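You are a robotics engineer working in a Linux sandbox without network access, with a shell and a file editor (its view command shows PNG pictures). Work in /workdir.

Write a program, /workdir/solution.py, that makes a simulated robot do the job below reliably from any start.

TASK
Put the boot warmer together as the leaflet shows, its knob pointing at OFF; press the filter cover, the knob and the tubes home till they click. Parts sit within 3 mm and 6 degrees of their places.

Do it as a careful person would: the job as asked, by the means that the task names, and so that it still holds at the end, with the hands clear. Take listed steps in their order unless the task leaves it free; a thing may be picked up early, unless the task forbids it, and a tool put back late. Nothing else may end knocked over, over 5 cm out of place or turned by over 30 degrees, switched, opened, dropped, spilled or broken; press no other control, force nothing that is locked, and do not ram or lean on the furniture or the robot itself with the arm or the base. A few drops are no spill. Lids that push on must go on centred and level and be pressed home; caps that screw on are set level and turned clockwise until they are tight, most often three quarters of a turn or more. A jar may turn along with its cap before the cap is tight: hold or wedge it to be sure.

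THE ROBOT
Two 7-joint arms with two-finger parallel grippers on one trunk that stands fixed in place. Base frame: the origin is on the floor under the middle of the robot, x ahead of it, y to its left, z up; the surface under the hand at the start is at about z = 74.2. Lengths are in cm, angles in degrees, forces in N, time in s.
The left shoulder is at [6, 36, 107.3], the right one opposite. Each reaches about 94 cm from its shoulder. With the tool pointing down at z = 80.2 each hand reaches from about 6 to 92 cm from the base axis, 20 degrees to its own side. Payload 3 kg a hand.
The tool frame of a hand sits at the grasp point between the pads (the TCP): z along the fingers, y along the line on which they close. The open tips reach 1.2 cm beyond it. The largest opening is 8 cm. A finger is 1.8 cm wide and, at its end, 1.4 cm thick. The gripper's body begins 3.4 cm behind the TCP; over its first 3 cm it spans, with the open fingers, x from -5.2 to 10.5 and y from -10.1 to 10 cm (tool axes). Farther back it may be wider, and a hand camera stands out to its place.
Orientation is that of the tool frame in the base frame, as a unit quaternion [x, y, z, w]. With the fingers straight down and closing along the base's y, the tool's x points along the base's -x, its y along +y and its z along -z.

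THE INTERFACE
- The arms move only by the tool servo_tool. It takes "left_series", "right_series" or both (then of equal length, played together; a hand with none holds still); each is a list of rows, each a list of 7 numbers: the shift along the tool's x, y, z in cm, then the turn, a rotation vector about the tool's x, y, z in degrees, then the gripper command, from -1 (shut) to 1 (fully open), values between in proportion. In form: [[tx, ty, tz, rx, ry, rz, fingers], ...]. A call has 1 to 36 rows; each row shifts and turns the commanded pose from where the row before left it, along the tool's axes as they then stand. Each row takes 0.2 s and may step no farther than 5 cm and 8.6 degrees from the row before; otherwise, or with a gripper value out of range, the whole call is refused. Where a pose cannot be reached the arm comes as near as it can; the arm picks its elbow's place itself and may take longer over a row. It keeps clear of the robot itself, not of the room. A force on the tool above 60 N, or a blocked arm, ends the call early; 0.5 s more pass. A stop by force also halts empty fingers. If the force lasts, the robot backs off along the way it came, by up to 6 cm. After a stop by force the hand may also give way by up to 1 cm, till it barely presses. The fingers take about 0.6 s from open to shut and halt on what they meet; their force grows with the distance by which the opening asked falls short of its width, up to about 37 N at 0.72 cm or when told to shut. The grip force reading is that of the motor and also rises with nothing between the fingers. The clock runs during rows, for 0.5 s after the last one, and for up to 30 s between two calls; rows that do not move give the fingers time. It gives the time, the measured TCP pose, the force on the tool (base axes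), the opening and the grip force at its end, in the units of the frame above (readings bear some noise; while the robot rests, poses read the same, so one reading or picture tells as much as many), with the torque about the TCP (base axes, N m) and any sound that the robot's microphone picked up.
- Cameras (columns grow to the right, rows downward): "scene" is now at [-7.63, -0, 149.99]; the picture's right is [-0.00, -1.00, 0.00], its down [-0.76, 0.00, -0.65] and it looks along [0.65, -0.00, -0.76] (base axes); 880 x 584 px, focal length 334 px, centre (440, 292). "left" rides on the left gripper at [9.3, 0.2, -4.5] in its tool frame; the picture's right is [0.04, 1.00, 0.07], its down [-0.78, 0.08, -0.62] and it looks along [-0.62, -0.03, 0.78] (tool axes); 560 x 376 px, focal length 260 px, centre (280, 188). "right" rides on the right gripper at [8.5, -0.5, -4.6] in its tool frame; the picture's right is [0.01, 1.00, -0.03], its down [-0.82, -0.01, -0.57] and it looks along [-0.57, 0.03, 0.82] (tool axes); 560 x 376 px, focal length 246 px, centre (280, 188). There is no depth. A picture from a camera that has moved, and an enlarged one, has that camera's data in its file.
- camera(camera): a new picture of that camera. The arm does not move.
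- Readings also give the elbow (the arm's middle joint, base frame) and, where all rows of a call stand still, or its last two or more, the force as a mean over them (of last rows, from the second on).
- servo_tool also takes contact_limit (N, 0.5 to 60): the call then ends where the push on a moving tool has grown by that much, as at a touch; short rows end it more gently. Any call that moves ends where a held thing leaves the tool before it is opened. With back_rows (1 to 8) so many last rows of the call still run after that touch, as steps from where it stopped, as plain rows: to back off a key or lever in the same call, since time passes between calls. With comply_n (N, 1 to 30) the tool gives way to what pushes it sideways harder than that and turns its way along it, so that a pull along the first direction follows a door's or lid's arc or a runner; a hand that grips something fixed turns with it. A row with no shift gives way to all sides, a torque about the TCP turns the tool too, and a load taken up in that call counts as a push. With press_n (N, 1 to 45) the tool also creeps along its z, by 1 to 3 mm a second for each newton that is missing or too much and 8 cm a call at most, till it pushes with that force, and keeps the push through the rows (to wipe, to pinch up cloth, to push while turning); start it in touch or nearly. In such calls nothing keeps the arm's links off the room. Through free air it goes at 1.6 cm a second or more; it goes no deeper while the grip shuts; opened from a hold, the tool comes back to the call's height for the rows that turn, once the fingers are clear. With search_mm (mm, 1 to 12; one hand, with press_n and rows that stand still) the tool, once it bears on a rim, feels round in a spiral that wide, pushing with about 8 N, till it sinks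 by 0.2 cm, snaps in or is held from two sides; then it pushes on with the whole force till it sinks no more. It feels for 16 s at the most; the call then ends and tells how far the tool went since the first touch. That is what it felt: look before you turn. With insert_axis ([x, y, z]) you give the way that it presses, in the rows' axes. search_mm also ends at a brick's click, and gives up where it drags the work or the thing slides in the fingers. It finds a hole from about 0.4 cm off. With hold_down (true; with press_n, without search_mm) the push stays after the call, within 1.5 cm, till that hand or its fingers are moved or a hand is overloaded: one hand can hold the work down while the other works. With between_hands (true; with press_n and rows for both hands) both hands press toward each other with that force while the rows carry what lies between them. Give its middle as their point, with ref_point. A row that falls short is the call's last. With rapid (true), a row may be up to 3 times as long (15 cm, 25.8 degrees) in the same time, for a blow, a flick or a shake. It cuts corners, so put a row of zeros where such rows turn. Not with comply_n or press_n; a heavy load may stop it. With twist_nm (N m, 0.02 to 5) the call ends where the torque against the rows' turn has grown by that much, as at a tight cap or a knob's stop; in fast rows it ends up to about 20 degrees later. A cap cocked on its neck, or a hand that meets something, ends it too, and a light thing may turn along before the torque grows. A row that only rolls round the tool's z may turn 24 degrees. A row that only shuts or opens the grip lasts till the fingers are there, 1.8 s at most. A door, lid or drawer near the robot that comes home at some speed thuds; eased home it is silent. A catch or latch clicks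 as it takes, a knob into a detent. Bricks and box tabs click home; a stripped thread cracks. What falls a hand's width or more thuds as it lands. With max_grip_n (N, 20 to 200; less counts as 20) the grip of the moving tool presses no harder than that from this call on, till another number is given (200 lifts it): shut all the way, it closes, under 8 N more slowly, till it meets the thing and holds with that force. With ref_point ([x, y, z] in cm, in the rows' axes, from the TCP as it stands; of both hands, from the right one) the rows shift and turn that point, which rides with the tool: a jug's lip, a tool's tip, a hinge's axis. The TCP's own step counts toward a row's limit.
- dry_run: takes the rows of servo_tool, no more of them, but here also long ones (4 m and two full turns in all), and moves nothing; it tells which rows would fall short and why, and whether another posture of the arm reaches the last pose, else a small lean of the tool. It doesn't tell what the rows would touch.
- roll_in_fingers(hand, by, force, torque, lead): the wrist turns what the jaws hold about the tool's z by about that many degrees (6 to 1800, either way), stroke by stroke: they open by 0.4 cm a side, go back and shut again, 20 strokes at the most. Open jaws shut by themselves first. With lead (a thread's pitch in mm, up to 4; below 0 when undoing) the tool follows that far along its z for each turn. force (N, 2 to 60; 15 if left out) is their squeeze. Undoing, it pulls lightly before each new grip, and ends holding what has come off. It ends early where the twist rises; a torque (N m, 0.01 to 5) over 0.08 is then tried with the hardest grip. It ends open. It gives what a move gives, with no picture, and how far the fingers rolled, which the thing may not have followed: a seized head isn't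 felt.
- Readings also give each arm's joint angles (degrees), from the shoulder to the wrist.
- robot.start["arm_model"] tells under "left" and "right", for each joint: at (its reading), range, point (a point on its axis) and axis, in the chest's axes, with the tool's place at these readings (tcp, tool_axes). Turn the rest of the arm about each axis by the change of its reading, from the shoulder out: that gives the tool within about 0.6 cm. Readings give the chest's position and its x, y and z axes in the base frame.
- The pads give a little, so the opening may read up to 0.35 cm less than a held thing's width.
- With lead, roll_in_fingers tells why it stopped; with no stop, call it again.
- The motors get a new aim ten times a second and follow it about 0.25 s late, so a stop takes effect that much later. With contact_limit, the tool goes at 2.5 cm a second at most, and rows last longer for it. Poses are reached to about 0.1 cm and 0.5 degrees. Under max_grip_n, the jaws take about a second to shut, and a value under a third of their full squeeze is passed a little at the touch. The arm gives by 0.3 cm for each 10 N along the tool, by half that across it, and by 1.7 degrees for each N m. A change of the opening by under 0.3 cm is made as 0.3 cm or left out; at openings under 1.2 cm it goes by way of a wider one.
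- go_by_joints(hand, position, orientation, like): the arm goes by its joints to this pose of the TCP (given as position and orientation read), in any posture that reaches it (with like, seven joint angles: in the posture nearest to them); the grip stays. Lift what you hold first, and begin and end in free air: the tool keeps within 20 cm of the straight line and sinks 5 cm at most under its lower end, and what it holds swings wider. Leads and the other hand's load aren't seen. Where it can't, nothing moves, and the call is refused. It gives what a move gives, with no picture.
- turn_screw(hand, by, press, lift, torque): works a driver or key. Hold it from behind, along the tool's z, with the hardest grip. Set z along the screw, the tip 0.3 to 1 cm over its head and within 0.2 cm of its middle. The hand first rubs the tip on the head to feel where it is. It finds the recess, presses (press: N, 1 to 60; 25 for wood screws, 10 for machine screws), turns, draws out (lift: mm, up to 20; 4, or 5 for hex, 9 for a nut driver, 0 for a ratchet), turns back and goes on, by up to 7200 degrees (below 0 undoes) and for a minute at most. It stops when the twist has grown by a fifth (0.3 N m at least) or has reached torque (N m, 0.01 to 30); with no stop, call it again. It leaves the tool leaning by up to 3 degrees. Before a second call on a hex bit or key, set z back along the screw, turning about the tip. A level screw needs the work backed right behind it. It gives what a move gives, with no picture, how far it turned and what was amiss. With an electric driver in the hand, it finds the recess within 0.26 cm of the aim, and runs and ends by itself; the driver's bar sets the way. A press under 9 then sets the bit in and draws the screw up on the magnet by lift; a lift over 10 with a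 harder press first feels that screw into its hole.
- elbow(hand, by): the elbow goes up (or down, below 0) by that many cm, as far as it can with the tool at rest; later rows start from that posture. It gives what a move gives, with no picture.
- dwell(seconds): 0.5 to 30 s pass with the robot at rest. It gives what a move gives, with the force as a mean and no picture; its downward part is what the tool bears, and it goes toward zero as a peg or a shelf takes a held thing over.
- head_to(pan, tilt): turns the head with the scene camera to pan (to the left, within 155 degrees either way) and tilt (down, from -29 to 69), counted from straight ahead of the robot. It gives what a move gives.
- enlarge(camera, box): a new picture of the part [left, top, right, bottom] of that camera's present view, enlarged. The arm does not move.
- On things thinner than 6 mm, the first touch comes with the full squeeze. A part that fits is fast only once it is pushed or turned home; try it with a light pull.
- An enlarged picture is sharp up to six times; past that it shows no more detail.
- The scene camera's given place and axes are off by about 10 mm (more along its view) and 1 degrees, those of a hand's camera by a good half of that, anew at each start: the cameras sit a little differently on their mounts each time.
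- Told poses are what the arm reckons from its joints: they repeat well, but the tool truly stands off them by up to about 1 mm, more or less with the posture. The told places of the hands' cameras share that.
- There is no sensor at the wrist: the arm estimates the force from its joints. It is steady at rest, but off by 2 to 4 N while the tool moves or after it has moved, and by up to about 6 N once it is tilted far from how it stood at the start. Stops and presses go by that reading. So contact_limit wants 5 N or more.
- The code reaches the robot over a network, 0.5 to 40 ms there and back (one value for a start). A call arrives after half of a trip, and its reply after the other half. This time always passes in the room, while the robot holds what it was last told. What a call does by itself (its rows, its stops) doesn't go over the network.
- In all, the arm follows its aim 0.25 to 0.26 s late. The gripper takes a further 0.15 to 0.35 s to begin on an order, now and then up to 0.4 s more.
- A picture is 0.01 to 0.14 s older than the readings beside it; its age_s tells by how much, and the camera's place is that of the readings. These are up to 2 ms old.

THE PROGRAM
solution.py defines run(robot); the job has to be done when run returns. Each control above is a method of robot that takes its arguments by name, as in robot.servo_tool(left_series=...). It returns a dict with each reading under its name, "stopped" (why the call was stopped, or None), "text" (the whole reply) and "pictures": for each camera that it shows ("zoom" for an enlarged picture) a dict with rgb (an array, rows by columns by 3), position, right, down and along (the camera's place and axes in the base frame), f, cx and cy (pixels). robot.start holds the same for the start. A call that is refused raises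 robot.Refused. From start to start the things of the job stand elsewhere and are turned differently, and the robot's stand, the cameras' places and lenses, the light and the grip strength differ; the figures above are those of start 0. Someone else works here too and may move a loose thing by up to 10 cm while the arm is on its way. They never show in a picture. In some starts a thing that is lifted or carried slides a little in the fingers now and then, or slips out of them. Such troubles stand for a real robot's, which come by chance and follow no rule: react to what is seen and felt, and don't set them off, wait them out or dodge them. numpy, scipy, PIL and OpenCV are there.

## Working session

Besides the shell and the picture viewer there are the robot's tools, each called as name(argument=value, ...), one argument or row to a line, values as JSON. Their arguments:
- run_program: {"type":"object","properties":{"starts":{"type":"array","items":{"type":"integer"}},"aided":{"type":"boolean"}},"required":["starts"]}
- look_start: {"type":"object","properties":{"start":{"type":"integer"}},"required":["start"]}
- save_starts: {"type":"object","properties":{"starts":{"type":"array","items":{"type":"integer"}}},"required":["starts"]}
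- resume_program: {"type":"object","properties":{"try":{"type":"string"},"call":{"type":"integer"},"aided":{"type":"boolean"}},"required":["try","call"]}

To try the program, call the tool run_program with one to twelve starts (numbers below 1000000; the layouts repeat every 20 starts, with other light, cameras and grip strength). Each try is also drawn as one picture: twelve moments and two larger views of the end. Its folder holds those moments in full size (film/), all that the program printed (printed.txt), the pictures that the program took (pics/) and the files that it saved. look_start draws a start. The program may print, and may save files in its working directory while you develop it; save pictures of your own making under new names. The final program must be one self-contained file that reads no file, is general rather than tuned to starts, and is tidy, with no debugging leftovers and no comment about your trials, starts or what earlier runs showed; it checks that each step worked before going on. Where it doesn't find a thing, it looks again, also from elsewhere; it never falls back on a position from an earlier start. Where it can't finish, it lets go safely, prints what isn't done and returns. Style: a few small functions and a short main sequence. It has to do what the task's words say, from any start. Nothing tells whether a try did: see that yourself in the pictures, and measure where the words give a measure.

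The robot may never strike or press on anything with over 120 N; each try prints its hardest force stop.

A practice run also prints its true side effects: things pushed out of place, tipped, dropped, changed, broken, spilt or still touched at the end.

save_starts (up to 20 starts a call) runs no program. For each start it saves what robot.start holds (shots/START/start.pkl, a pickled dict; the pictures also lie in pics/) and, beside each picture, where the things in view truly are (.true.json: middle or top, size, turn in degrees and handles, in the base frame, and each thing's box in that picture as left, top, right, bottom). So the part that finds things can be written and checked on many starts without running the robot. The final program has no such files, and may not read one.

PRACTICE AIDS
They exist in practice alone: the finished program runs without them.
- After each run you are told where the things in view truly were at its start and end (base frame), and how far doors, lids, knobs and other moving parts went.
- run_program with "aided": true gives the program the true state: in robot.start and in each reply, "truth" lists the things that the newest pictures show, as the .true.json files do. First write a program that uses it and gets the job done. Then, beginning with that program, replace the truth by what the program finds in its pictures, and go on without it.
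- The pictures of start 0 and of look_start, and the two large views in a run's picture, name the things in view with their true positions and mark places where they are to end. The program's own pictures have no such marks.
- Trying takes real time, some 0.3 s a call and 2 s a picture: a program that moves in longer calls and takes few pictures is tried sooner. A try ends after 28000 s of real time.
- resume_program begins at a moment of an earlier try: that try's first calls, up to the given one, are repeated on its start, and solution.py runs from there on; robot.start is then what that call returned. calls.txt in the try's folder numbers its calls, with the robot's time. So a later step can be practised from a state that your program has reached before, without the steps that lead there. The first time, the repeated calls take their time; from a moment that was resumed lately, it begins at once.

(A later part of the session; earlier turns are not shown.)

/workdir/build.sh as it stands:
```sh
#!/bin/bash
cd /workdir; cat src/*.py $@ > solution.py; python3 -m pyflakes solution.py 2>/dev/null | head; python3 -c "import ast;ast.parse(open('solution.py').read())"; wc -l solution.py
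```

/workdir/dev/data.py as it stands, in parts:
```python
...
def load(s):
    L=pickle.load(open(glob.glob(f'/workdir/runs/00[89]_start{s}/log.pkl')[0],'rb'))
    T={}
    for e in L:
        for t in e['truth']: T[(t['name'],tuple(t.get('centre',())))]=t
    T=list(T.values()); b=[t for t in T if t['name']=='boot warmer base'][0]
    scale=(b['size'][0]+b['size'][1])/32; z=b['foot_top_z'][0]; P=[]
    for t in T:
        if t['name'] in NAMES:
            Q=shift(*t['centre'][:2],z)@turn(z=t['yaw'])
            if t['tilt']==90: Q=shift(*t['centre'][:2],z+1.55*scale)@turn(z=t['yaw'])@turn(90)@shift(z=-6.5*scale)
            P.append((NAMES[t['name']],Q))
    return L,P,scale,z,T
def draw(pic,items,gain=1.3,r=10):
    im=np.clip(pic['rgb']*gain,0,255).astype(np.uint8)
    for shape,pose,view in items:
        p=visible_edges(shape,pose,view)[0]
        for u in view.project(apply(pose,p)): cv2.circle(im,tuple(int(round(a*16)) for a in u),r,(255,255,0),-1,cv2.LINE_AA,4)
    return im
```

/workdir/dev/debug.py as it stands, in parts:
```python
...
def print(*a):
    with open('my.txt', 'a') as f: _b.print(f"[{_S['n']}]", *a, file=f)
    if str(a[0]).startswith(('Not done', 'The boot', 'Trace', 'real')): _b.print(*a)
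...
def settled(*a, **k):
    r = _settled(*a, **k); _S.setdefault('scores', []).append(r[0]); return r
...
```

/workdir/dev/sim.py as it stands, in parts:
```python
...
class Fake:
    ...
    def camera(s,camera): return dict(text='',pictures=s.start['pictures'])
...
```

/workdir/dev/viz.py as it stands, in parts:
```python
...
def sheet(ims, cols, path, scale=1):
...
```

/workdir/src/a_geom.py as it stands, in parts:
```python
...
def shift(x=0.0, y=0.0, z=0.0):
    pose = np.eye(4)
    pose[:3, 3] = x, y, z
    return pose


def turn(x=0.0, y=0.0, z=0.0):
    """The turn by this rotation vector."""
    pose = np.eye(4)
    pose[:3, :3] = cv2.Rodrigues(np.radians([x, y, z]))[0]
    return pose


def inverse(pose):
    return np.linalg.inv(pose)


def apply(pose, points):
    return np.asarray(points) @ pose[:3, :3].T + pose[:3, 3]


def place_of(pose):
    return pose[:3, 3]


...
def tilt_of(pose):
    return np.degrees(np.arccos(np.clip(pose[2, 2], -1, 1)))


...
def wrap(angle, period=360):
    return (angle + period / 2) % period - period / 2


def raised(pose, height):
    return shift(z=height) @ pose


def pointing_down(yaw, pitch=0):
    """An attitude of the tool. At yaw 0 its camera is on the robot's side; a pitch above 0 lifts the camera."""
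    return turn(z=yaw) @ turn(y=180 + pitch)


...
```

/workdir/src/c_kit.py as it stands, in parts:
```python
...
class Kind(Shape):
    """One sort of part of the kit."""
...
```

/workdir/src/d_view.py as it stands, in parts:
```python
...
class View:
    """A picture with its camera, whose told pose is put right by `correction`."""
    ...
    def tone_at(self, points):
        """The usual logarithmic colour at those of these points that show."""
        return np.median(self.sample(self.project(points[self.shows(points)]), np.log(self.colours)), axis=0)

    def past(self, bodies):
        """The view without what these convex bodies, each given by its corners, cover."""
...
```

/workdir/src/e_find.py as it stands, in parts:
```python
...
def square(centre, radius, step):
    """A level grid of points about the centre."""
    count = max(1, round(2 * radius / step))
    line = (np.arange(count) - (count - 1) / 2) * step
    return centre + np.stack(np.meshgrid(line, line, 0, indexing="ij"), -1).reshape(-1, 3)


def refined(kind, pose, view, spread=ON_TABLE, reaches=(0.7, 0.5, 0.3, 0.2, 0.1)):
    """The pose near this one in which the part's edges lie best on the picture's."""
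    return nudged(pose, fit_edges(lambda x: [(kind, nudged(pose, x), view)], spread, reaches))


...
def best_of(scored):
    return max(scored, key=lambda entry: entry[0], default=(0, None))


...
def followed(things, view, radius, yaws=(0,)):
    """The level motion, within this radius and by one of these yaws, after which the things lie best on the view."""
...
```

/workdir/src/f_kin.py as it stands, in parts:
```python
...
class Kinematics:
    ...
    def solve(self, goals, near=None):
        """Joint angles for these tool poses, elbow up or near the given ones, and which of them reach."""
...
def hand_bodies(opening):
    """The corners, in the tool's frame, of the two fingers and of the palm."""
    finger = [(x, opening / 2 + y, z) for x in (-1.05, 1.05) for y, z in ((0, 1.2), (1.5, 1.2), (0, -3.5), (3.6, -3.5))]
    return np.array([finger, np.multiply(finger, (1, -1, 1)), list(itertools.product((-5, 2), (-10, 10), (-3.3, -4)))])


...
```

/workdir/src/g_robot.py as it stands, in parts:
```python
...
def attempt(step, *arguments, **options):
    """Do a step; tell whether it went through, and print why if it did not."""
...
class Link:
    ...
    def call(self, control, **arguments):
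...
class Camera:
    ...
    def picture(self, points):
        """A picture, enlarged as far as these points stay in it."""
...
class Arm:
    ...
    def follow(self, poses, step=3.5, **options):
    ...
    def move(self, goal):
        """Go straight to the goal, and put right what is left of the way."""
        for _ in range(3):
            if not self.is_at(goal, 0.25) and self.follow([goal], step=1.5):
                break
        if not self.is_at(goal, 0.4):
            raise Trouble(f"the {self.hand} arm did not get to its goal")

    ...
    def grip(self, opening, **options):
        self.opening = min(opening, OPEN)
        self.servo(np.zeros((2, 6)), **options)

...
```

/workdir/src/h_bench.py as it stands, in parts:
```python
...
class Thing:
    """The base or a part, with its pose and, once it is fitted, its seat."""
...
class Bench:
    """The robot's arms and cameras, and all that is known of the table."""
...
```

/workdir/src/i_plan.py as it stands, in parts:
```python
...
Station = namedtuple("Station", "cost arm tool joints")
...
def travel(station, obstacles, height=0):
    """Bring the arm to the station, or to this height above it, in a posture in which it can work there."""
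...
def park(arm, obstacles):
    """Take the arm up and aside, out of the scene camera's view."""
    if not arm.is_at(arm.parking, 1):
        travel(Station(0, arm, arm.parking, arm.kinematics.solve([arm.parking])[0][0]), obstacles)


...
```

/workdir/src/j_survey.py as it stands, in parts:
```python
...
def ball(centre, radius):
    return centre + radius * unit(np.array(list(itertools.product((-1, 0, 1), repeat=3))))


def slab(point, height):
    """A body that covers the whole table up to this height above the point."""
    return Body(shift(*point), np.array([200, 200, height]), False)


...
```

View /tmp/v.png

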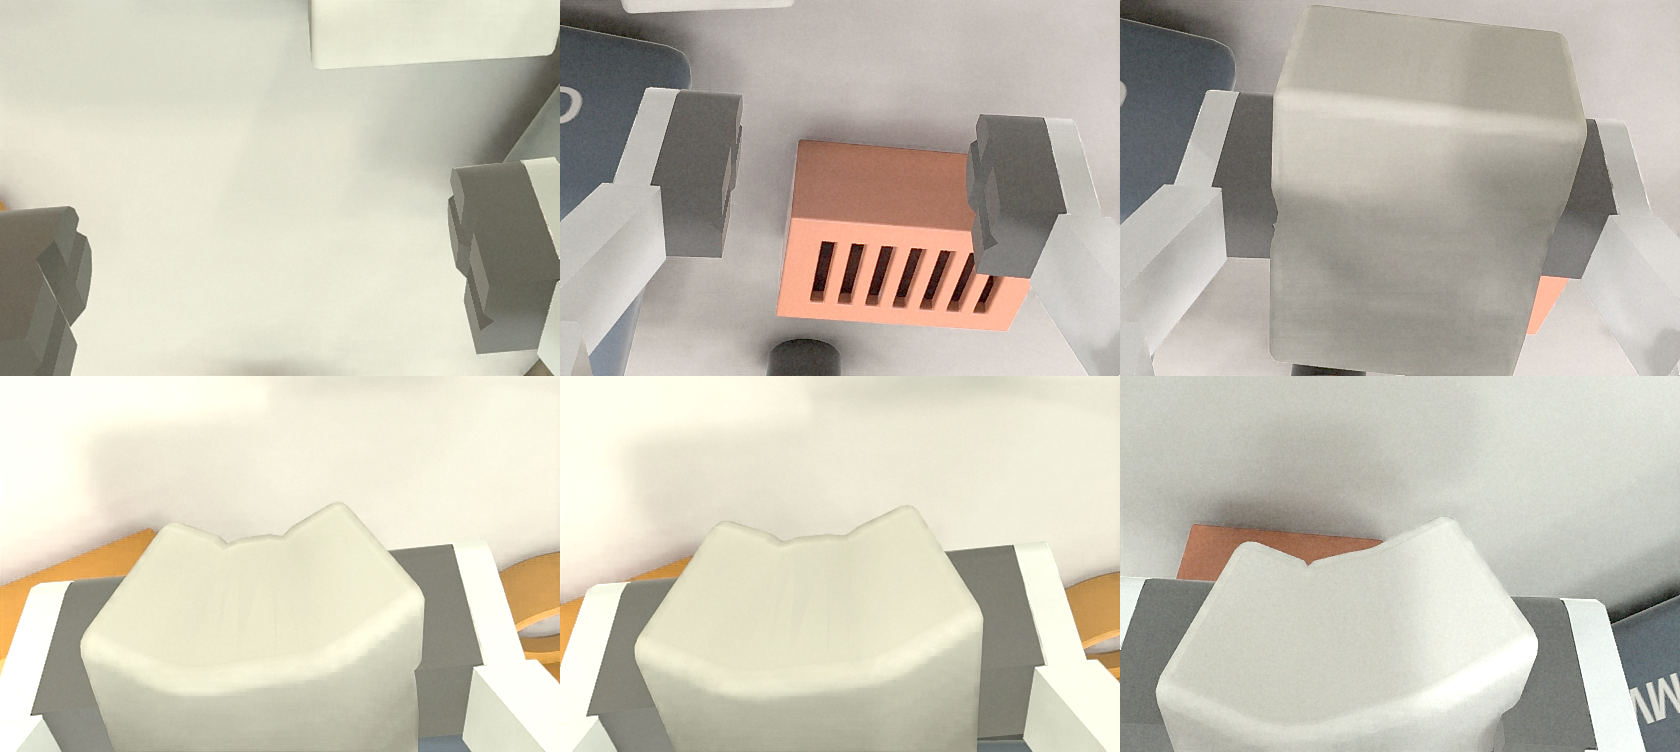

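```bash
cd /workdir/dev && cat > e8.py <<'EOF'


def run(robot):
    import pickle
    np.set_printoptions(precision=1, suppress=True, linewidth=200)
    b = Bench(robot); L, R = b.arms; log = []
    obs = [slab(np.array([60, 0, 74]), 17)]
    def go(arm, goal): travel(Station(0, arm, goal, arm.kinematics.solve([goal])[0][0]), obs)
    park(L, obs); park(R, obs)
    T = b.link.call('camera', camera='scene')['truth']; t0 = t = [t for t in T if t['name'] == 'felt filter'][0]
    S = sum([t for t in T if 'base' in t['name']][0]['size'][:2]) / 32; z = t['foot_top_z'][0]
    arm = L if t['centre'][1] > 0 else R
    def look():
        pic = arm.camera.picture(ball(place_of(arm.pose), 4.5)); pic = dict(pic, rgb=cv2.imencode('.png', pic['rgb'])[1])
        return dict([u for u in b.link.readings['truth'] if u['name'] == 'felt filter'][0], pic=pic, tool=arm.pose, w=arm.width)
    W = 3.14 * S; arm.opening = W + 1.6
    at = lambda t, h, dx: shift(*t['centre'][:2], z + h) @ pointing_down(wrap(t['yaw'], 180)) @ shift(dx)
    go(arm, at(t, 8, 0))
    for dx, sq, tips in itertools.product((0, .5, -.5), (.12, .2), (.2, .4, .6, .8, 1.0, 1.2)):
        g, g0 = at(t, tips + 1.2, dx), at(t0, tips + 1.2, dx)
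        arm.move(raised(g, 2.5)); arm.follow([g], .8); arm.grip(W - sq)
        arm.follow([raised(g, 1.5)], .4); u = v = look()
        if u['centre'][2] - t['centre'][2] > 1.2 and u['tilt'] < 15:
            arm.follow([raised(g, 3), shift(-5, 5, 14) @ g @ turn(z=25), raised(g0, 3)]); b.link.call('dwell', seconds=4); v = look()
            if v['centre'][2] - t['centre'][2] > 2: arm.follow([raised(g0, 0.2)], .6)
        arm.grip(W + 0.5); arm.move(raised(arm.pose, 2.3)); arm.grip(W + 1.6); t2 = look()
        log.append(dict(dx=dx, sq=sq, tips=tips, S=S, z=z, t0=t0, t=t, u=u, v=v, t2=t2)); t = t2
        if t['tilt'] > 10: break
    pickle.dump(log, open('log.pkl', 'wb'))
EOF
cat > t10.py <<'EOF'
from data import *
np.set_printoptions(precision=1, suppress=True, linewidth=200)
rows={}
for d in sorted(glob.glob(f'/workdir/runs/{sys.argv[1]}_*')):
    print(d[-8:],end=' ')
    for k,e in enumerate(pickle.load(open(d+'/log.pkl','rb'))):
        rel=lambda u: u['centre'][2]-u['tool'][2,3]+e['tips']+1.2-.775*e['S']
        a=np.subtract(e['t2']['centre'],e['t0']['centre'])@turn(z=e['t0']['yaw'])[:3,:3]
        rows.setdefault((k,e['dx'],e['sq'],e['tips']),[]).append(f"{(e['u']['w']-3.14*e['S'])*100:.0f} {rel(e['u'])*10:.0f}/{e['u']['tilt']} {rel(e['v'])*10:.0f}/{e['v']['tilt']} {a[0]*10:.0f},{a[1]*10:.0f},{wrap(e['t2']['yaw']-e['t0']['yaw']):.0f}")
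print()
for k,v in sorted(rows.items()): print(*k[1:],':',' | '.join(v))
EOF
cd .. && ./build.sh dev/e8.py
```

```text
1753 solution.py
```

run_program(
  starts=[10,21],
  aided=true,
)

```text
start 10: the program ran to its end; ended at 261 s after 194 calls; force stops 0; side effects: none; picture: runs/021_start10/film.png
truly, at the start (base frame, cm): boot warmer base middle [58.7, 2.0, 78.9], turned -81.0 degrees; felt filter middle [43.7, 14.3, 75.9], turned -158.0 degrees; drip cup middle [62.9, -24.3, 75.8], turned -117.0 degrees; nozzle middle [65.1, 21.7, 78.8], turned 94.0 degrees; drip cup middle [38.1, -23.0, 75.8], turned 81.0 degrees; nozzle middle [41.9, 4.7, 78.8], turned 89.0 degrees; filter cover middle [53.7, 20.5, 76.2], turned -73.0 degrees; timer knob middle [49.2, -18.0, 75.9], turned -71.0 degrees; air tube middle [48.8, 31.5, 76.9], turned -83.0 degrees; air tube middle [62.5, -17.0, 82.9], turned 38.0 degrees; worn sole brush middle [60.0, 41.3, 77.0], turned -102.0 degrees; leaflet middle [86.0, -2.7, 88.3], turned -84.0 degrees; boot scraper middle [63.1, 58.3, 79.7], turned -93.0 degrees; new sole brush middle [63.1, 58.3, 77.8], turned -93.0 degrees; thumb nut middle [53.5, 58.9, 78.3], turned -93.0 degrees; thumb nut middle [72.7, 57.8, 78.3], turned -93.0 degrees
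truly, at the end (base frame, cm): boot warmer base middle [58.7, 2.0, 78.9], turned -81.0 degrees; felt filter middle [42.3, 14.3, 75.9], turned -154.0 degrees; drip cup middle [62.9, -24.3, 75.8], turned -117.0 degrees; nozzle middle [65.1, 21.7, 78.8], turned 94.0 degrees; drip cup middle [38.1, -23.0, 75.8], turned 81.0 degrees; nozzle middle [41.9, 4.7, 78.8], turned 89.0 degrees; filter cover middle [53.7, 20.5, 76.2], turned -73.0 degrees; timer knob middle [49.2, -18.0, 75.9], turned -71.0 degrees; air tube middle [48.8, 31.5, 76.9], turned -83.0 degrees; air tube middle [62.5, -17.0, 82.9], turned 38.0 degrees; worn sole brush middle [60.0, 41.3, 77.0], turned -102.0 degrees

start 21: the program ran to its end; ended at 186 s after 135 calls; force stops 0; side effects: warmer filter is still touched; picture: runs/021_start21/film.png
truly, at the start (base frame, cm): boot warmer base middle [56.8, -14.4, 77.2], turned -7.0 degrees; felt filter middle [46.9, -28.8, 74.5], turned 38.0 degrees; drip cup middle [38.2, -9.3, 74.4], turned 163.0 degrees; nozzle middle [67.1, 4.5, 77.1], turned 177.0 degrees; drip cup middle [51.5, 18.0, 74.4], turned -166.0 degrees; nozzle middle [30.8, -32.6, 77.1], turned -36.0 degrees; filter cover middle [57.9, -28.3, 74.7], turned -148.0 degrees; timer knob middle [32.1, -11.8, 74.5], turned 118.0 degrees; air tube middle [47.5, 6.4, 75.4], turned -24.0 degrees; air tube middle [39.8, -38.0, 75.4], turned 84.0 degrees; worn sole brush middle [54.7, 27.4, 75.7], turned -106.0 degrees; thumb nut middle [63.4, 41.2, 77.0], turned -112.0 degrees; leaflet middle [80.9, -16.2, 87.6], turned -94.0 degrees; boot scraper middle [54.6, 44.7, 78.3], turned -112.0 degrees; leaflet middle [82.9, 46.7, 87.6], turned -94.0 degrees; new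 sole brush middle [54.6, 44.7, 76.4], turned -112.0 degrees
truly, at the end (base frame, cm): boot warmer base middle [56.8, -14.4, 77.2], turned -7.0 degrees; felt filter middle [46.3, -28.1, 78.2], turned 37.0 degrees; drip cup middle [38.2, -9.3, 74.4], turned 163.0 degrees; nozzle middle [67.1, 4.5, 77.1], turned 177.0 degrees; drip cup middle [51.5, 18.0, 74.4], turned -166.0 degrees; nozzle middle [30.8, -32.6, 77.1], turned -36.0 degrees; filter cover middle [57.9, -28.3, 74.7], turned -148.0 degrees; timer knob middle [32.1, -11.8, 74.5], turned 118.0 degrees; air tube middle [47.5, 6.4, 75.4], turned -24.0 degrees; air tube middle [39.8, -38.0, 75.4], turned 84.0 degrees; leaflet middle [80.9, -16.2, 87.6], turned -94.0 degrees; thumb nut middle [45.7, 48.2, 77.0], turned -112.0 degrees; boot scraper middle [54.6, 44.7, 78.3], turned -112.0 degrees; new sole brush middle [54.6, 44.7, 76.4], turned -112.0 degrees
```

```bash
cd /workdir/dev && python3 t10.py 021
```

```text
_start10 _start21 
0 0.12 0.2 : -14 10/3 11/5 -3,1,-2 | -13 4/1 5/1 1,-1,0
0 0.12 0.4 : -14 5/4 5/5 1,-1,-1 | -13 7/11 9/11 1,-1,6
0 0.12 0.6 : -14 8/2 9/1 -1,1,0 | -10 5/0 5/0 0,0,0
0 0.12 0.8 : -14 6/1 7/1 -0,2,0 | -10 4/1 5/2 -1,-0,0
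0 0.12 1.0 : -14 8/9 9/8 -2,-1,2 | -29 6/6 10/19 1,-2,0
0 0.12 1.2 : -14 6/0 7/1 0,1,0 | -6 3/1 4/2 -2,1,0
0 0.2 0.2 : -25 -6/48 -6/48 -7,-9,2 | -19 7/2 8/2 1,0,0
0 0.2 0.4 : -25 11/3 12/4 -0,2,-1 | -29 9/11 10/11 0,-3,0
0 0.2 0.6 : -25 15/7 16/8 1,1,5 | -19 5/8 6/8 1,2,1
0 0.2 0.8 : -25 8/5 10/6 -1,-2,0 | -19 9/14 10/12 -0,9,-1
0 0.2 1.0 : -25 10/4 12/5 0,-2,-1
0 0.2 1.2 : -23 11/11 12/13 -2,-1,3
0.5 0.12 0.2 : -13 5/2 8/1 -1,1,0
0.5 0.12 0.4 : -13 5/2 7/2 -2,1,1
0.5 0.12 0.6 : -11 17/1 -29/180 13,-5,4
```

```bash
cd /workdir/dev && python3 - <<'EOF'
s=open('e8.py').read()
s=s.replace("itertools.product((0, .5, -.5), (.12, .2), (.2, .4, .6, .8, 1.0, 1.2))","[(dx, sq, tips) for tips in (.8, 1.1, .6) for dx in (0, .4) for sq in (.1, .101, .14, .141)]")
s=s.replace("arm.grip(W - sq)\n","arm.grip(W - sq + .33, max_grip_n=200); arm.grip(W - sq, max_grip_n=20 if sq in (.101, .141) else 200)\n")
s=s.replace("    T = b.link.call(","""    P = shift(50, 8, 102); go(L, P @ pointing_down(-90)); L.grip(3); pics = []
    go(R, P @ pointing_down(90, -50) @ shift(*-apply(R.camera.mount, [0, 0, 24])))
    for yaw in (-90, -60, -40):
        attempt(L.move, P @ pointing_down(yaw)); pics.append(R.camera.picture(ball(place_of(L.pose), 1))['rgb']); L.grip(4)
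    pickle.dump(pics, open('pads.pkl', 'wb')); park(R, obs); park(L, obs)
    T = b.link.call(""")
open('e8b.py','w').write(s)
EOF
cd .. && ./build.sh dev/e8b.py
```

```text
1758 solution.py
```

run_program(
  starts=[10,21],
  aided=true,
)

```text
start 10: the program ran to its end; ended at 97 s after 58 calls; force stops 0; side effects: none; picture: runs/022_start10/film.png
truly, at the start (base frame, cm): boot warmer base middle [58.7, 2.0, 78.9], turned -81.0 degrees; felt filter middle [43.7, 14.3, 75.9], turned -158.0 degrees; drip cup middle [62.9, -24.3, 75.8], turned -117.0 degrees; nozzle middle [65.1, 21.7, 78.8], turned 94.0 degrees; drip cup middle [38.1, -23.0, 75.8], turned 81.0 degrees; nozzle middle [41.9, 4.7, 78.8], turned 89.0 degrees; filter cover middle [53.7, 20.5, 76.2], turned -73.0 degrees; timer knob middle [49.2, -18.0, 75.9], turned -71.0 degrees; air tube middle [48.8, 31.5, 76.9], turned -83.0 degrees; air tube middle [62.5, -17.0, 82.9], turned 38.0 degrees; worn sole brush middle [60.0, 41.3, 77.0], turned -102.0 degrees; leaflet middle [86.0, -2.7, 88.3], turned -84.0 degrees; boot scraper middle [63.1, 58.3, 79.7], turned -93.0 degrees; new sole brush middle [63.1, 58.3, 77.8], turned -93.0 degrees; thumb nut middle [53.5, 58.9, 78.3], turned -93.0 degrees; thumb nut middle [72.7, 57.8, 78.3], turned -93.0 degrees
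truly, at the end (base frame, cm): boot warmer base middle [58.7, 2.0, 78.9], turned -81.0 degrees; felt filter middle [43.6, 14.3, 76.8], turned -158.0 degrees; drip cup middle [62.9, -24.3, 75.8], turned -117.0 degrees; nozzle middle [65.1, 21.7, 78.8], turned 94.0 degrees; drip cup middle [38.1, -23.0, 75.8], turned 81.0 degrees; nozzle middle [41.9, 4.7, 78.8], turned 89.0 degrees; filter cover middle [53.7, 20.5, 76.2], turned -73.0 degrees; timer knob middle [49.2, -18.0, 75.9], turned -71.0 degrees; air tube middle [48.8, 31.5, 76.9], turned -83.0 degrees; air tube middle [62.5, -17.0, 82.9], turned 38.0 degrees; worn sole brush middle [60.0, 41.3, 77.0], turned -102.0 degrees; leaflet middle [86.0, -2.7, 88.3], turned -84.0 degrees

start 21: the program ran to its end; ended at 452 s after 333 calls; force stops 0; side effects: none; picture: runs/022_start21/film.png
truly, at the start (base frame, cm): boot warmer base middle [56.8, -14.4, 77.2], turned -7.0 degrees; felt filter middle [46.9, -28.8, 74.5], turned 38.0 degrees; drip cup middle [38.2, -9.3, 74.4], turned 163.0 degrees; nozzle middle [67.1, 4.5, 77.1], turned 177.0 degrees; drip cup middle [51.5, 18.0, 74.4], turned -166.0 degrees; nozzle middle [30.8, -32.6, 77.1], turned -36.0 degrees; filter cover middle [57.9, -28.3, 74.7], turned -148.0 degrees; timer knob middle [32.1, -11.8, 74.5], turned 118.0 degrees; air tube middle [47.5, 6.4, 75.4], turned -24.0 degrees; air tube middle [39.8, -38.0, 75.4], turned 84.0 degrees; worn sole brush middle [54.7, 27.4, 75.7], turned -106.0 degrees; thumb nut middle [63.4, 41.2, 77.0], turned -112.0 degrees; leaflet middle [80.9, -16.2, 87.6], turned -94.0 degrees; boot scraper middle [54.6, 44.7, 78.3], turned -112.0 degrees; leaflet middle [82.9, 46.7,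 87.6], turned -94.0 degrees; new sole brush middle [54.6, 44.7, 76.4], turned -112.0 degrees
truly, at the end (base frame, cm): boot warmer base middle [56.8, -14.4, 77.2], turned -7.0 degrees; felt filter middle [46.9, -28.7, 74.5], turned 38.0 degrees; drip cup middle [38.2, -9.3, 74.4], turned 163.0 degrees; nozzle middle [67.1, 4.5, 77.1], turned 177.0 degrees; drip cup middle [51.5, 18.0, 74.4], turned -166.0 degrees; nozzle middle [30.8, -32.6, 77.1], turned -36.0 degrees; filter cover middle [57.9, -28.3, 74.7], turned -148.0 degrees; timer knob middle [32.1, -11.8, 74.5], turned 118.0 degrees; air tube middle [47.5, 6.4, 75.4], turned -24.0 degrees; air tube middle [39.8, -38.0, 75.4], turned 84.0 degrees; leaflet middle [80.9, -16.2, 87.6], turned -94.0 degrees; thumb nut middle [45.7, 48.2, 77.0], turned -112.0 degrees; boot scraper middle [54.6, 44.7, 78.3], turned -112.0 degrees; new sole brush middle [54.6, 44.7, 76.4], turned -112.0 degrees
```

```bash
cd /workdir/dev && python3 t10.py 022; python3 - <<'EOF'
import pickle,numpy as np,cv2
from viz import sheet
a=pickle.load(open('../runs/022_start10/pads.pkl','rb'))
g=lambda im: np.clip((im/255.)**.55*380,0,255).astype(np.uint8)
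sheet([g(x) for x in a],3,'/tmp/v.png')
EOF
```

```text
_start10 _start21 
0 0.1 0.8 : -13 7/2 8/2 -1,-2,0 | -13 4/1 3/1 0,0,0
0 0.101 0.8 : -13 9/3 10/3 1,2,1 | -10 4/1 4/1 1,-1,0
0 0.14 0.8 : -13 -5/59 -5/59 1,-0,0 | -10 3/1 2/0 -1,1,0
0 0.141 0.8 : -16 -8/45 -8/45 -1,-11,-2
0.4 0.1 0.8 : -13 6/2 6/2 1,0,0
0.4 0.101 0.8 : -13 6/2 5/1 2,-1,0
0.4 0.14 0.8 : -13 4/1 4/1 1,0,0
0.4 0.141 0.8 : -13 4/1 5/1 0,0,0
0 0.1 1.1 : -13 4/3 4/3 2,-0,0
0 0.101 1.1 : -13 3/2 4/1 -1,1,-1
0 0.14 1.1 : -13 4/2 5/1 -1,-1,-1
0 0.141 1.1 : -13 4/1 6/1 1,-1,0
0.4 0.1 1.1 : -13 4/2 5/1 1,0,0
0.4 0.101 1.1 : -13 6/7 8/9 2,-1,0
0.4 0.14 1.1 : -10 4/1 5/2 0,0,0
0.4 0.141 1.1 : -10 5/2 6/2 1,0,0
0 0.1 0.6 : -10 5/2 7/3 -0,-2,-1
0 0.101 0.6 : -10 4/3 5/2 -1,-2,0
0 0.14 0.6 : -3 -0/0 9/14 0,-9,0
0 0.141 0.6 : -13 12/6 12/6 0,-9,-3
0.4 0.1 0.6 : -13 4/1 6/1 1,1,0
0.4 0.101 0.6 : -13 4/2 5/1 1,0,0
0.4 0.14 0.6 : -10 4/1 6/2 0,0,0
0.4 0.141 0.6 : -10 3/2 5/3 1,1,0
```

View /tmp/v.png

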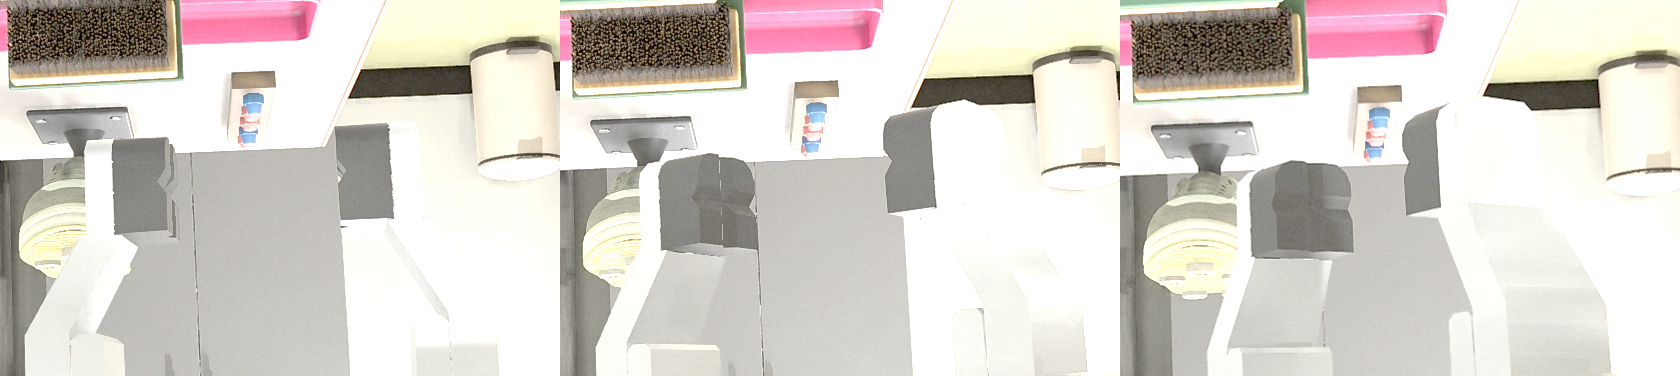

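```bash
cd /workdir/dev && python3 - <<'EOF'
s=open('e8.py').read()
s=s.replace("for dx, sq, tips in itertools.product((0, .5, -.5), (.12, .2), (.2, .4, .6, .8, 1.0, 1.2)):\n","for dx, sq, under in [(dx, sq, under) for under in (.5, .35, .65) for dx in (0, .4) for sq in (.1, .101, .16, .161)]:\n        tips = 1.55 * S - under\n")
s=s.replace("arm.grip(W - sq)\n","sq in (.101, .161) and arm.grip(W - sq + .33); arm.grip(W - sq)\n").replace("dict(dx=dx,","dict(under=under, dx=dx,")
open('e8b.py','w').write(s)
EOF
sed -i "s/e\['sq'\],e\['tips'\])/e['sq'],e['under'])/" t10.py; cd .. && ./build.sh dev/e8b.py
```

```text
1754 solution.py
```

run_program(
  starts=[10,9],
  aided=true,
)

```text
start 10: the program ran to its end; ended at 287 s after 258 calls; force stops 0; side effects: none; picture: runs/023_start10/film.png
truly, at the start (base frame, cm): boot warmer base middle [58.7, 2.0, 78.9], turned -81.0 degrees; felt filter middle [43.7, 14.3, 75.9], turned -158.0 degrees; drip cup middle [62.9, -24.3, 75.8], turned -117.0 degrees; nozzle middle [65.1, 21.7, 78.8], turned 94.0 degrees; drip cup middle [38.1, -23.0, 75.8], turned 81.0 degrees; nozzle middle [41.9, 4.7, 78.8], turned 89.0 degrees; filter cover middle [53.7, 20.5, 76.2], turned -73.0 degrees; timer knob middle [49.2, -18.0, 75.9], turned -71.0 degrees; air tube middle [48.8, 31.5, 76.9], turned -83.0 degrees; air tube middle [62.5, -17.0, 82.9], turned 38.0 degrees; worn sole brush middle [60.0, 41.3, 77.0], turned -102.0 degrees; leaflet middle [86.0, -2.7, 88.3], turned -84.0 degrees; boot scraper middle [63.1, 58.3, 79.7], turned -93.0 degrees; new sole brush middle [63.1, 58.3, 77.8], turned -93.0 degrees; thumb nut middle [53.5, 58.9, 78.3], turned -93.0 degrees; thumb nut middle [72.7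, 57.8, 78.3], turned -93.0 degrees
truly, at the end (base frame, cm): boot warmer base middle [58.7, 2.0, 78.9], turned -81.0 degrees; felt filter middle [43.7, 14.3, 75.9], turned -158.0 degrees; drip cup middle [62.9, -24.3, 75.8], turned -117.0 degrees; nozzle middle [65.1, 21.7, 78.8], turned 94.0 degrees; drip cup middle [38.1, -23.0, 75.8], turned 81.0 degrees; nozzle middle [41.9, 4.7, 78.8], turned 89.0 degrees; filter cover middle [53.7, 20.5, 76.2], turned -73.0 degrees; timer knob middle [49.2, -18.0, 75.9], turned -71.0 degrees; air tube middle [48.8, 31.5, 76.9], turned -83.0 degrees; air tube middle [62.5, -17.0, 82.9], turned 38.0 degrees; worn sole brush middle [60.0, 41.3, 77.0], turned -102.0 degrees

start 9: the program ran to its end; ended at 277 s after 255 calls; force stops 0; side effects: none; picture: runs/023_start9/film.png
truly, at the start (base frame, cm): boot warmer base middle [57.1, -9.2, 77.5], turned 6.0 degrees; felt filter middle [48.0, 14.3, 74.8], turned 111.0 degrees; drip cup middle [59.9, 5.6, 74.7], turned 51.0 degrees; nozzle middle [70.5, 18.4, 77.4], turned -91.0 degrees; drip cup middle [38.1, -10.5, 74.7], turned -94.0 degrees; nozzle middle [38.0, -19.8, 77.4], turned 52.0 degrees; filter cover middle [46.1, 3.0, 75.0], turned 43.0 degrees; timer knob middle [60.6, -34.1, 74.8], turned -140.0 degrees; air tube middle [49.5, 22.7, 75.6], turned 177.0 degrees; air tube middle [44.7, -27.9, 75.6], turned -1.0 degrees; worn sole brush middle [59.0, 31.3, 76.0], turned -92.0 degrees; thumb nut middle [61.4, 47.8, 77.4], turned -105.0 degrees; boot scraper middle [51.9, 50.3, 78.7], turned -105.0 degrees; new sole brush middle [51.9, 50.3, 76.8], turned -105.0 degrees; leaflet middle [84.8, 50.9, 88.1], turned -91.0 degrees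; thumb nut middle [42.3, 52.8, 77.4], turned -105.0 degrees
truly, at the end (base frame, cm): boot warmer base middle [57.1, -9.2, 77.5], turned 6.0 degrees; felt filter middle [48.1, 14.1, 74.8], turned 111.0 degrees; drip cup middle [59.9, 5.6, 74.7], turned 51.0 degrees; nozzle middle [70.5, 18.4, 77.4], turned -91.0 degrees; drip cup middle [38.1, -10.5, 74.7], turned -94.0 degrees; nozzle middle [38.0, -19.8, 77.4], turned 52.0 degrees; filter cover middle [46.1, 3.0, 75.0], turned 43.0 degrees; timer knob middle [60.6, -34.1, 74.8], turned -140.0 degrees; air tube middle [49.5, 22.7, 75.6], turned 177.0 degrees; air tube middle [44.7, -27.9, 75.6], turned -1.0 degrees; worn sole brush middle [59.0, 31.3, 76.0], turned -92.0 degrees; thumb nut middle [61.4, 47.8, 77.4], turned -105.0 degrees; boot scraper middle [51.9, 50.3, 78.7], turned -105.0 degrees; new sole brush middle [51.9, 50.3, 76.8], turned -105.0 degrees; thumb nut middle [42.3, 52.8, 77.4], turned -105.0 degrees; leaflet middle [87.9, -1.7, 88.1], turned -95.0 degrees
```

```bash
cd /workdir/dev && python3 t10.py 023
```

```text
_start10 3_start9 
0 0.1 0.5 : -14 -7/0 -7/0 0,0,0 | -8 -15/0 -15/0 0,0,0
0 0.101 0.5 : -14 -14/0 -14/0 0,0,0 | -8 -15/0 -15/0 -0,-1,0
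0 0.16 0.5 : -13 -15/0 -15/0 -1,0,0 | -17 -9/0 -9/0 -0,-1,0
0 0.161 0.5 : -13 -15/0 -15/0 -1,-1,0 | -17 -14/0 -14/0 -0,-1,0
0.4 0.1 0.5 : -13 -15/0 -15/0 -1,-1,0 | -8 -15/0 -15/0 -1,-2,0
0.4 0.101 0.5 : -13 -14/0 -14/0 -1,0,0 | -8 -15/0 -15/0 -1,-2,0
0.4 0.16 0.5 : -16 -16/0 -16/0 -1,3,1 | -17 -7/0 -7/0 -1,-2,0
0.4 0.161 0.5 : -19 -14/0 -14/0 -3,3,0 | -17 -15/0 -15/0 -1,-3,0
0 0.1 0.35 : -9 -14/0 -14/0 -3,3,0 | -8 -14/0 -14/0 -1,-3,0
0 0.101 0.35 : -9 -14/0 -14/0 -3,3,0 | -8 -15/0 -15/0 -1,-3,0
0 0.16 0.35 : -19 -15/0 -15/0 -3,3,0 | -17 -15/0 -15/0 -0,-3,0
0 0.161 0.35 : -19 -14/0 -14/0 -3,4,0 | -17 -14/0 -14/0 -0,-3,0
0.4 0.1 0.35 : -9 -15/0 -15/0 -3,4,0 | -8 -15/0 -15/0 -0,-3,0
0.4 0.101 0.35 : -9 -14/0 -14/0 -3,4,0 | -8 -15/0 -15/0 -0,-3,0
0.4 0.16 0.35 : -19 -15/0 -15/0 -3,4,0 | -17 -15/0 -15/0 -0,-3,0
0.4 0.161 0.35 : -19 -15/0 -15/0 -3,6,0 | -17 -15/0 -15/0 -0,-3,0
0 0.1 0.65 : -9 3/1 4/1 -0,2,0 | -8 2/0 3/1 -1,0,0
0 0.101 0.65 : -9 3/7 3/7 -1,0,1 | -8 2/3 2/3 0,1,1
0 0.16 0.65 : -19 9/9 10/9 -1,-2,-4 | -17 3/12 3/4 -0,-4,0
0 0.161 0.65 : -19 10/2 11/3 -2,-0,0 | -17 9/4 10/5 0,1,2
0.4 0.1 0.65 : -9 4/1 5/1 -1,-1,0 | -7 -8/41 -8/41 0,12,-2
0.4 0.101 0.65 : -9 3/1 5/0 0,0,0 | -7 3/1 3/1 0,0,0
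0.4 0.16 0.65 : -19 -9/0 -9/0 0,0,1 | -16 7/2 8/2 -2,-0,0
0.4 0.161 0.65 : -18 7/2 9/2 0,0,0 | -16 -8/0 -8/0 -2,-0,0
```

```bash
cd /workdir/dev && python3 - <<'EOF'
import pickle,numpy as np,cv2
from viz import sheet
a=pickle.load(open('../runs/023_start10/log.pkl','rb')); b=pickle.load(open('../runs/023_start9/log.pkl','rb')); c=pickle.load(open('../runs/022_start10/log.pkl','rb'))
g=lambda u: np.clip((cv2.imdecode(u['pic']['rgb'],1)/255.)**.8*300,0,255).astype(np.uint8)
L=(a[0]['u'],a[22]['u'],b[23]['u'],a[19]['u'],b[20]['u'],c[2]['u'])
for u in L+(a[16]['u'],a[1]['u']): print({k:v for k,v in u.items() if k not in ('pic','tool','name')},u['tool'][:3,3])
sheet([g(x) for x in L],3,'/tmp/v.png')
EOF
```

```text
{'centre': [43.7, 14.3, 75.9], 'size': [5.8, 3.9, 1.9], 'yaw': -158.0, 'tilt': 0, 'foot_top_z': [74.9, 76.9], 'w': 3.71} [43.69 14.23 78.26]
{'centre': [43.7, 14.3, 75.9], 'size': [5.8, 3.9, 1.9], 'yaw': -157.0, 'tilt': 0, 'foot_top_z': [74.9, 76.9], 'w': 3.66} [43.32 14.17 78.27]
{'centre': [48.1, 14.1, 74.8], 'size': [5.4, 3.6, 1.8], 'yaw': 111.0, 'tilt': 0, 'foot_top_z': [73.9, 75.7], 'w': 3.42} [47.93 14.48 77.08]
{'centre': [43.6, 14.5, 78.3], 'size': [5.8, 3.9, 1.9], 'yaw': -162.0, 'tilt': 2, 'foot_top_z': [77.1, 79.5], 'w': 3.66} [43.67 14.54 78.83]
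{'centre': [47.8, 14.3, 75.5], 'size': [5.4, 3.6, 1.8], 'yaw': 109.0, 'tilt': 41, 'foot_top_z': [73.6, 77.4], 'w': 3.51} [47.79 14.66 77.69]
{'centre': [43.6, 14.3, 76.8], 'size': [5.8, 3.9, 1.9], 'yaw': -158.0, 'tilt': 59, 'foot_top_z': [74.6, 78.9], 'w': 3.72} [43.7  14.08 78.37]
{'centre': [44.2, 14.0, 77.7], 'size': [5.8, 3.9, 1.9], 'yaw': -158.0, 'tilt': 1, 'foot_top_z': [76.6, 78.9], 'w': 3.76} [44.21 13.95 78.86]
{'centre': [43.7, 14.3, 75.9], 'size': [5.8, 3.9, 1.9], 'yaw': -158.0, 'tilt': 0, 'foot_top_z': [74.9, 76.9], 'w': 3.71} [43.68 14.35 78.97]
```

View /tmp/v.png

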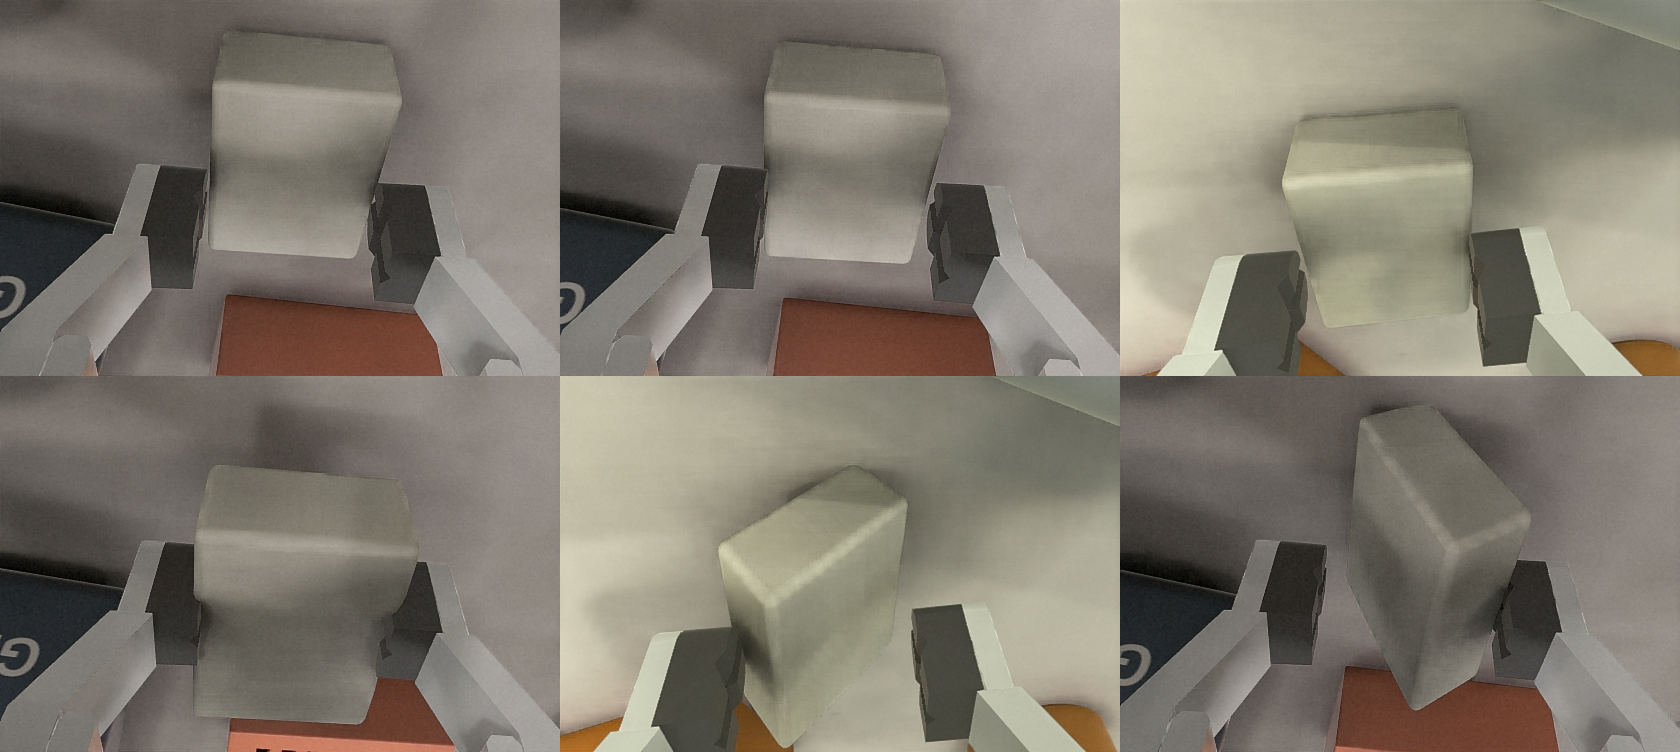

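```bash
cd /workdir/dev && cat > t11.py <<'EOF'
from data import *
np.set_printoptions(precision=1, suppress=True, linewidth=200)
SOFT=(0.15,0.15,0.5,5,1.5,2)
ims=[]
for d in ('021_start10','021_start21','022_start10','023_start10','023_start9'):
    L=[e for e in pickle.load(open(f'/workdir/runs/{d}/log.pkl','rb')) if e['dx']<=0]; kind=Kind('felt',L[0]['S'])
    def view(u,cor=np.eye(4)):
        pic=dict(u['pic'],rgb=cv2.imdecode(u['pic']['rgb'],1)); v=View(pic,cor,tone).past(apply(u['tool'],hand_bodies(u['w']))); return pic,v
    true=lambda u: shift(*u['centre'])@turn(z=u['yaw'])
    u=L[0]['t2']; tone=0; pic,v=view(u); tone=v.past([apply(true(u),kind.corners)]).tone_at(square(np.array(u['centre']),6,.5)); pic,v=view(u)
    p=refined(kind,followed([Thing(kind,true(u))],v,1.5)@true(u),v,(1,1,1,0,0,0)); cor=inverse(v.pose)@true(u)@inverse(p)@v.pose
    out=[]
    for e in L[-8:]:
        u=e['u']; pic,v=view(u,cor); v=v.at(inverse(u['tool'])@v.pose)
        nom=shift(-e['dx'],0,e['tips']+1.2-.775*e['S'])@turn(y=180)
        s,h=best_of(settled(kind,shift(z=z)@nom@turn(x=r),v,SOFT) for z in (-.9,-.35,.3) for r in (-6,0,6))
        out.append(f"{s*100:.0f} {np.round(10*(place_of(h)-apply(inverse(u['tool']),u['centre']))).astype(int)} {180-tilt_of(h):.0f}/{u['tilt']}")
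        ims.append(cv2.resize(draw(pic,[(kind,h,v)],r=25),(210,141),interpolation=cv2.INTER_AREA))
    ims+=[ims[-1]*0]*(-len(ims)%8)
    print(d,' | '.join(out))
sheet(ims,8,'/tmp/v.png')
EOF
python3 t11.py
```

```text
021_start10 43 [-1  1  7] 9/9 | 41 [-1  0  7] 3/0 | 19 [ 9  0 -3] 7/48 | 38 [0 0 2] 1/3 | 33 [ 1 -1 18] 1/7 | 42 [-1  0  7] 5/5 | 39 [0 0 7] 3/4 | 38 [0 0 7] 2/11
021_start21 79 [ 1  0 -3] 1/0 | 77 [ 1  0 -3] 0/1 | 37 [-1  0 -1] 6/6 | 77 [ 2  0 -4] 0/1 | 43 [-1  0 -3] 4/2 | 29 [ 1  1 -2] 3/11 | 37 [-1 -1 -3] 3/8 | 66 [-2  0  0] 13/14
022_start10 37 [-1  0  1] 1/2 | 25 [0 0 5] 2/3 | 11 [ 0 -2 -5] 7/59
023_start10 33 [ -1   1 -16] 6/0 | 40 [  0   1 -12] 7/0 | 41 [ -2   1 -15] 6/0 | 40 [ -3   1 -15] 4/0 | 56 [-1 -1 -1] 0/1 | 75 [-1 -1 -1] 7/7 | 49 [-1  0 -1] 9/9 | 73 [-2  0 -3] 1/2
023_start9 33 [  1  -1 -12] 7/0 | 40 [  1  -1 -13] 9/0 | 31 [  0  -1 -12] 9/0 | 30 [  0  -1 -13] 7/0 | 49 [-1  1 -3] 1/0 | 67 [ 0  0 -2] 4/3 | 71 [ 0  0 -3] 11/12 | 23 [-1  0 12] 4/4
```

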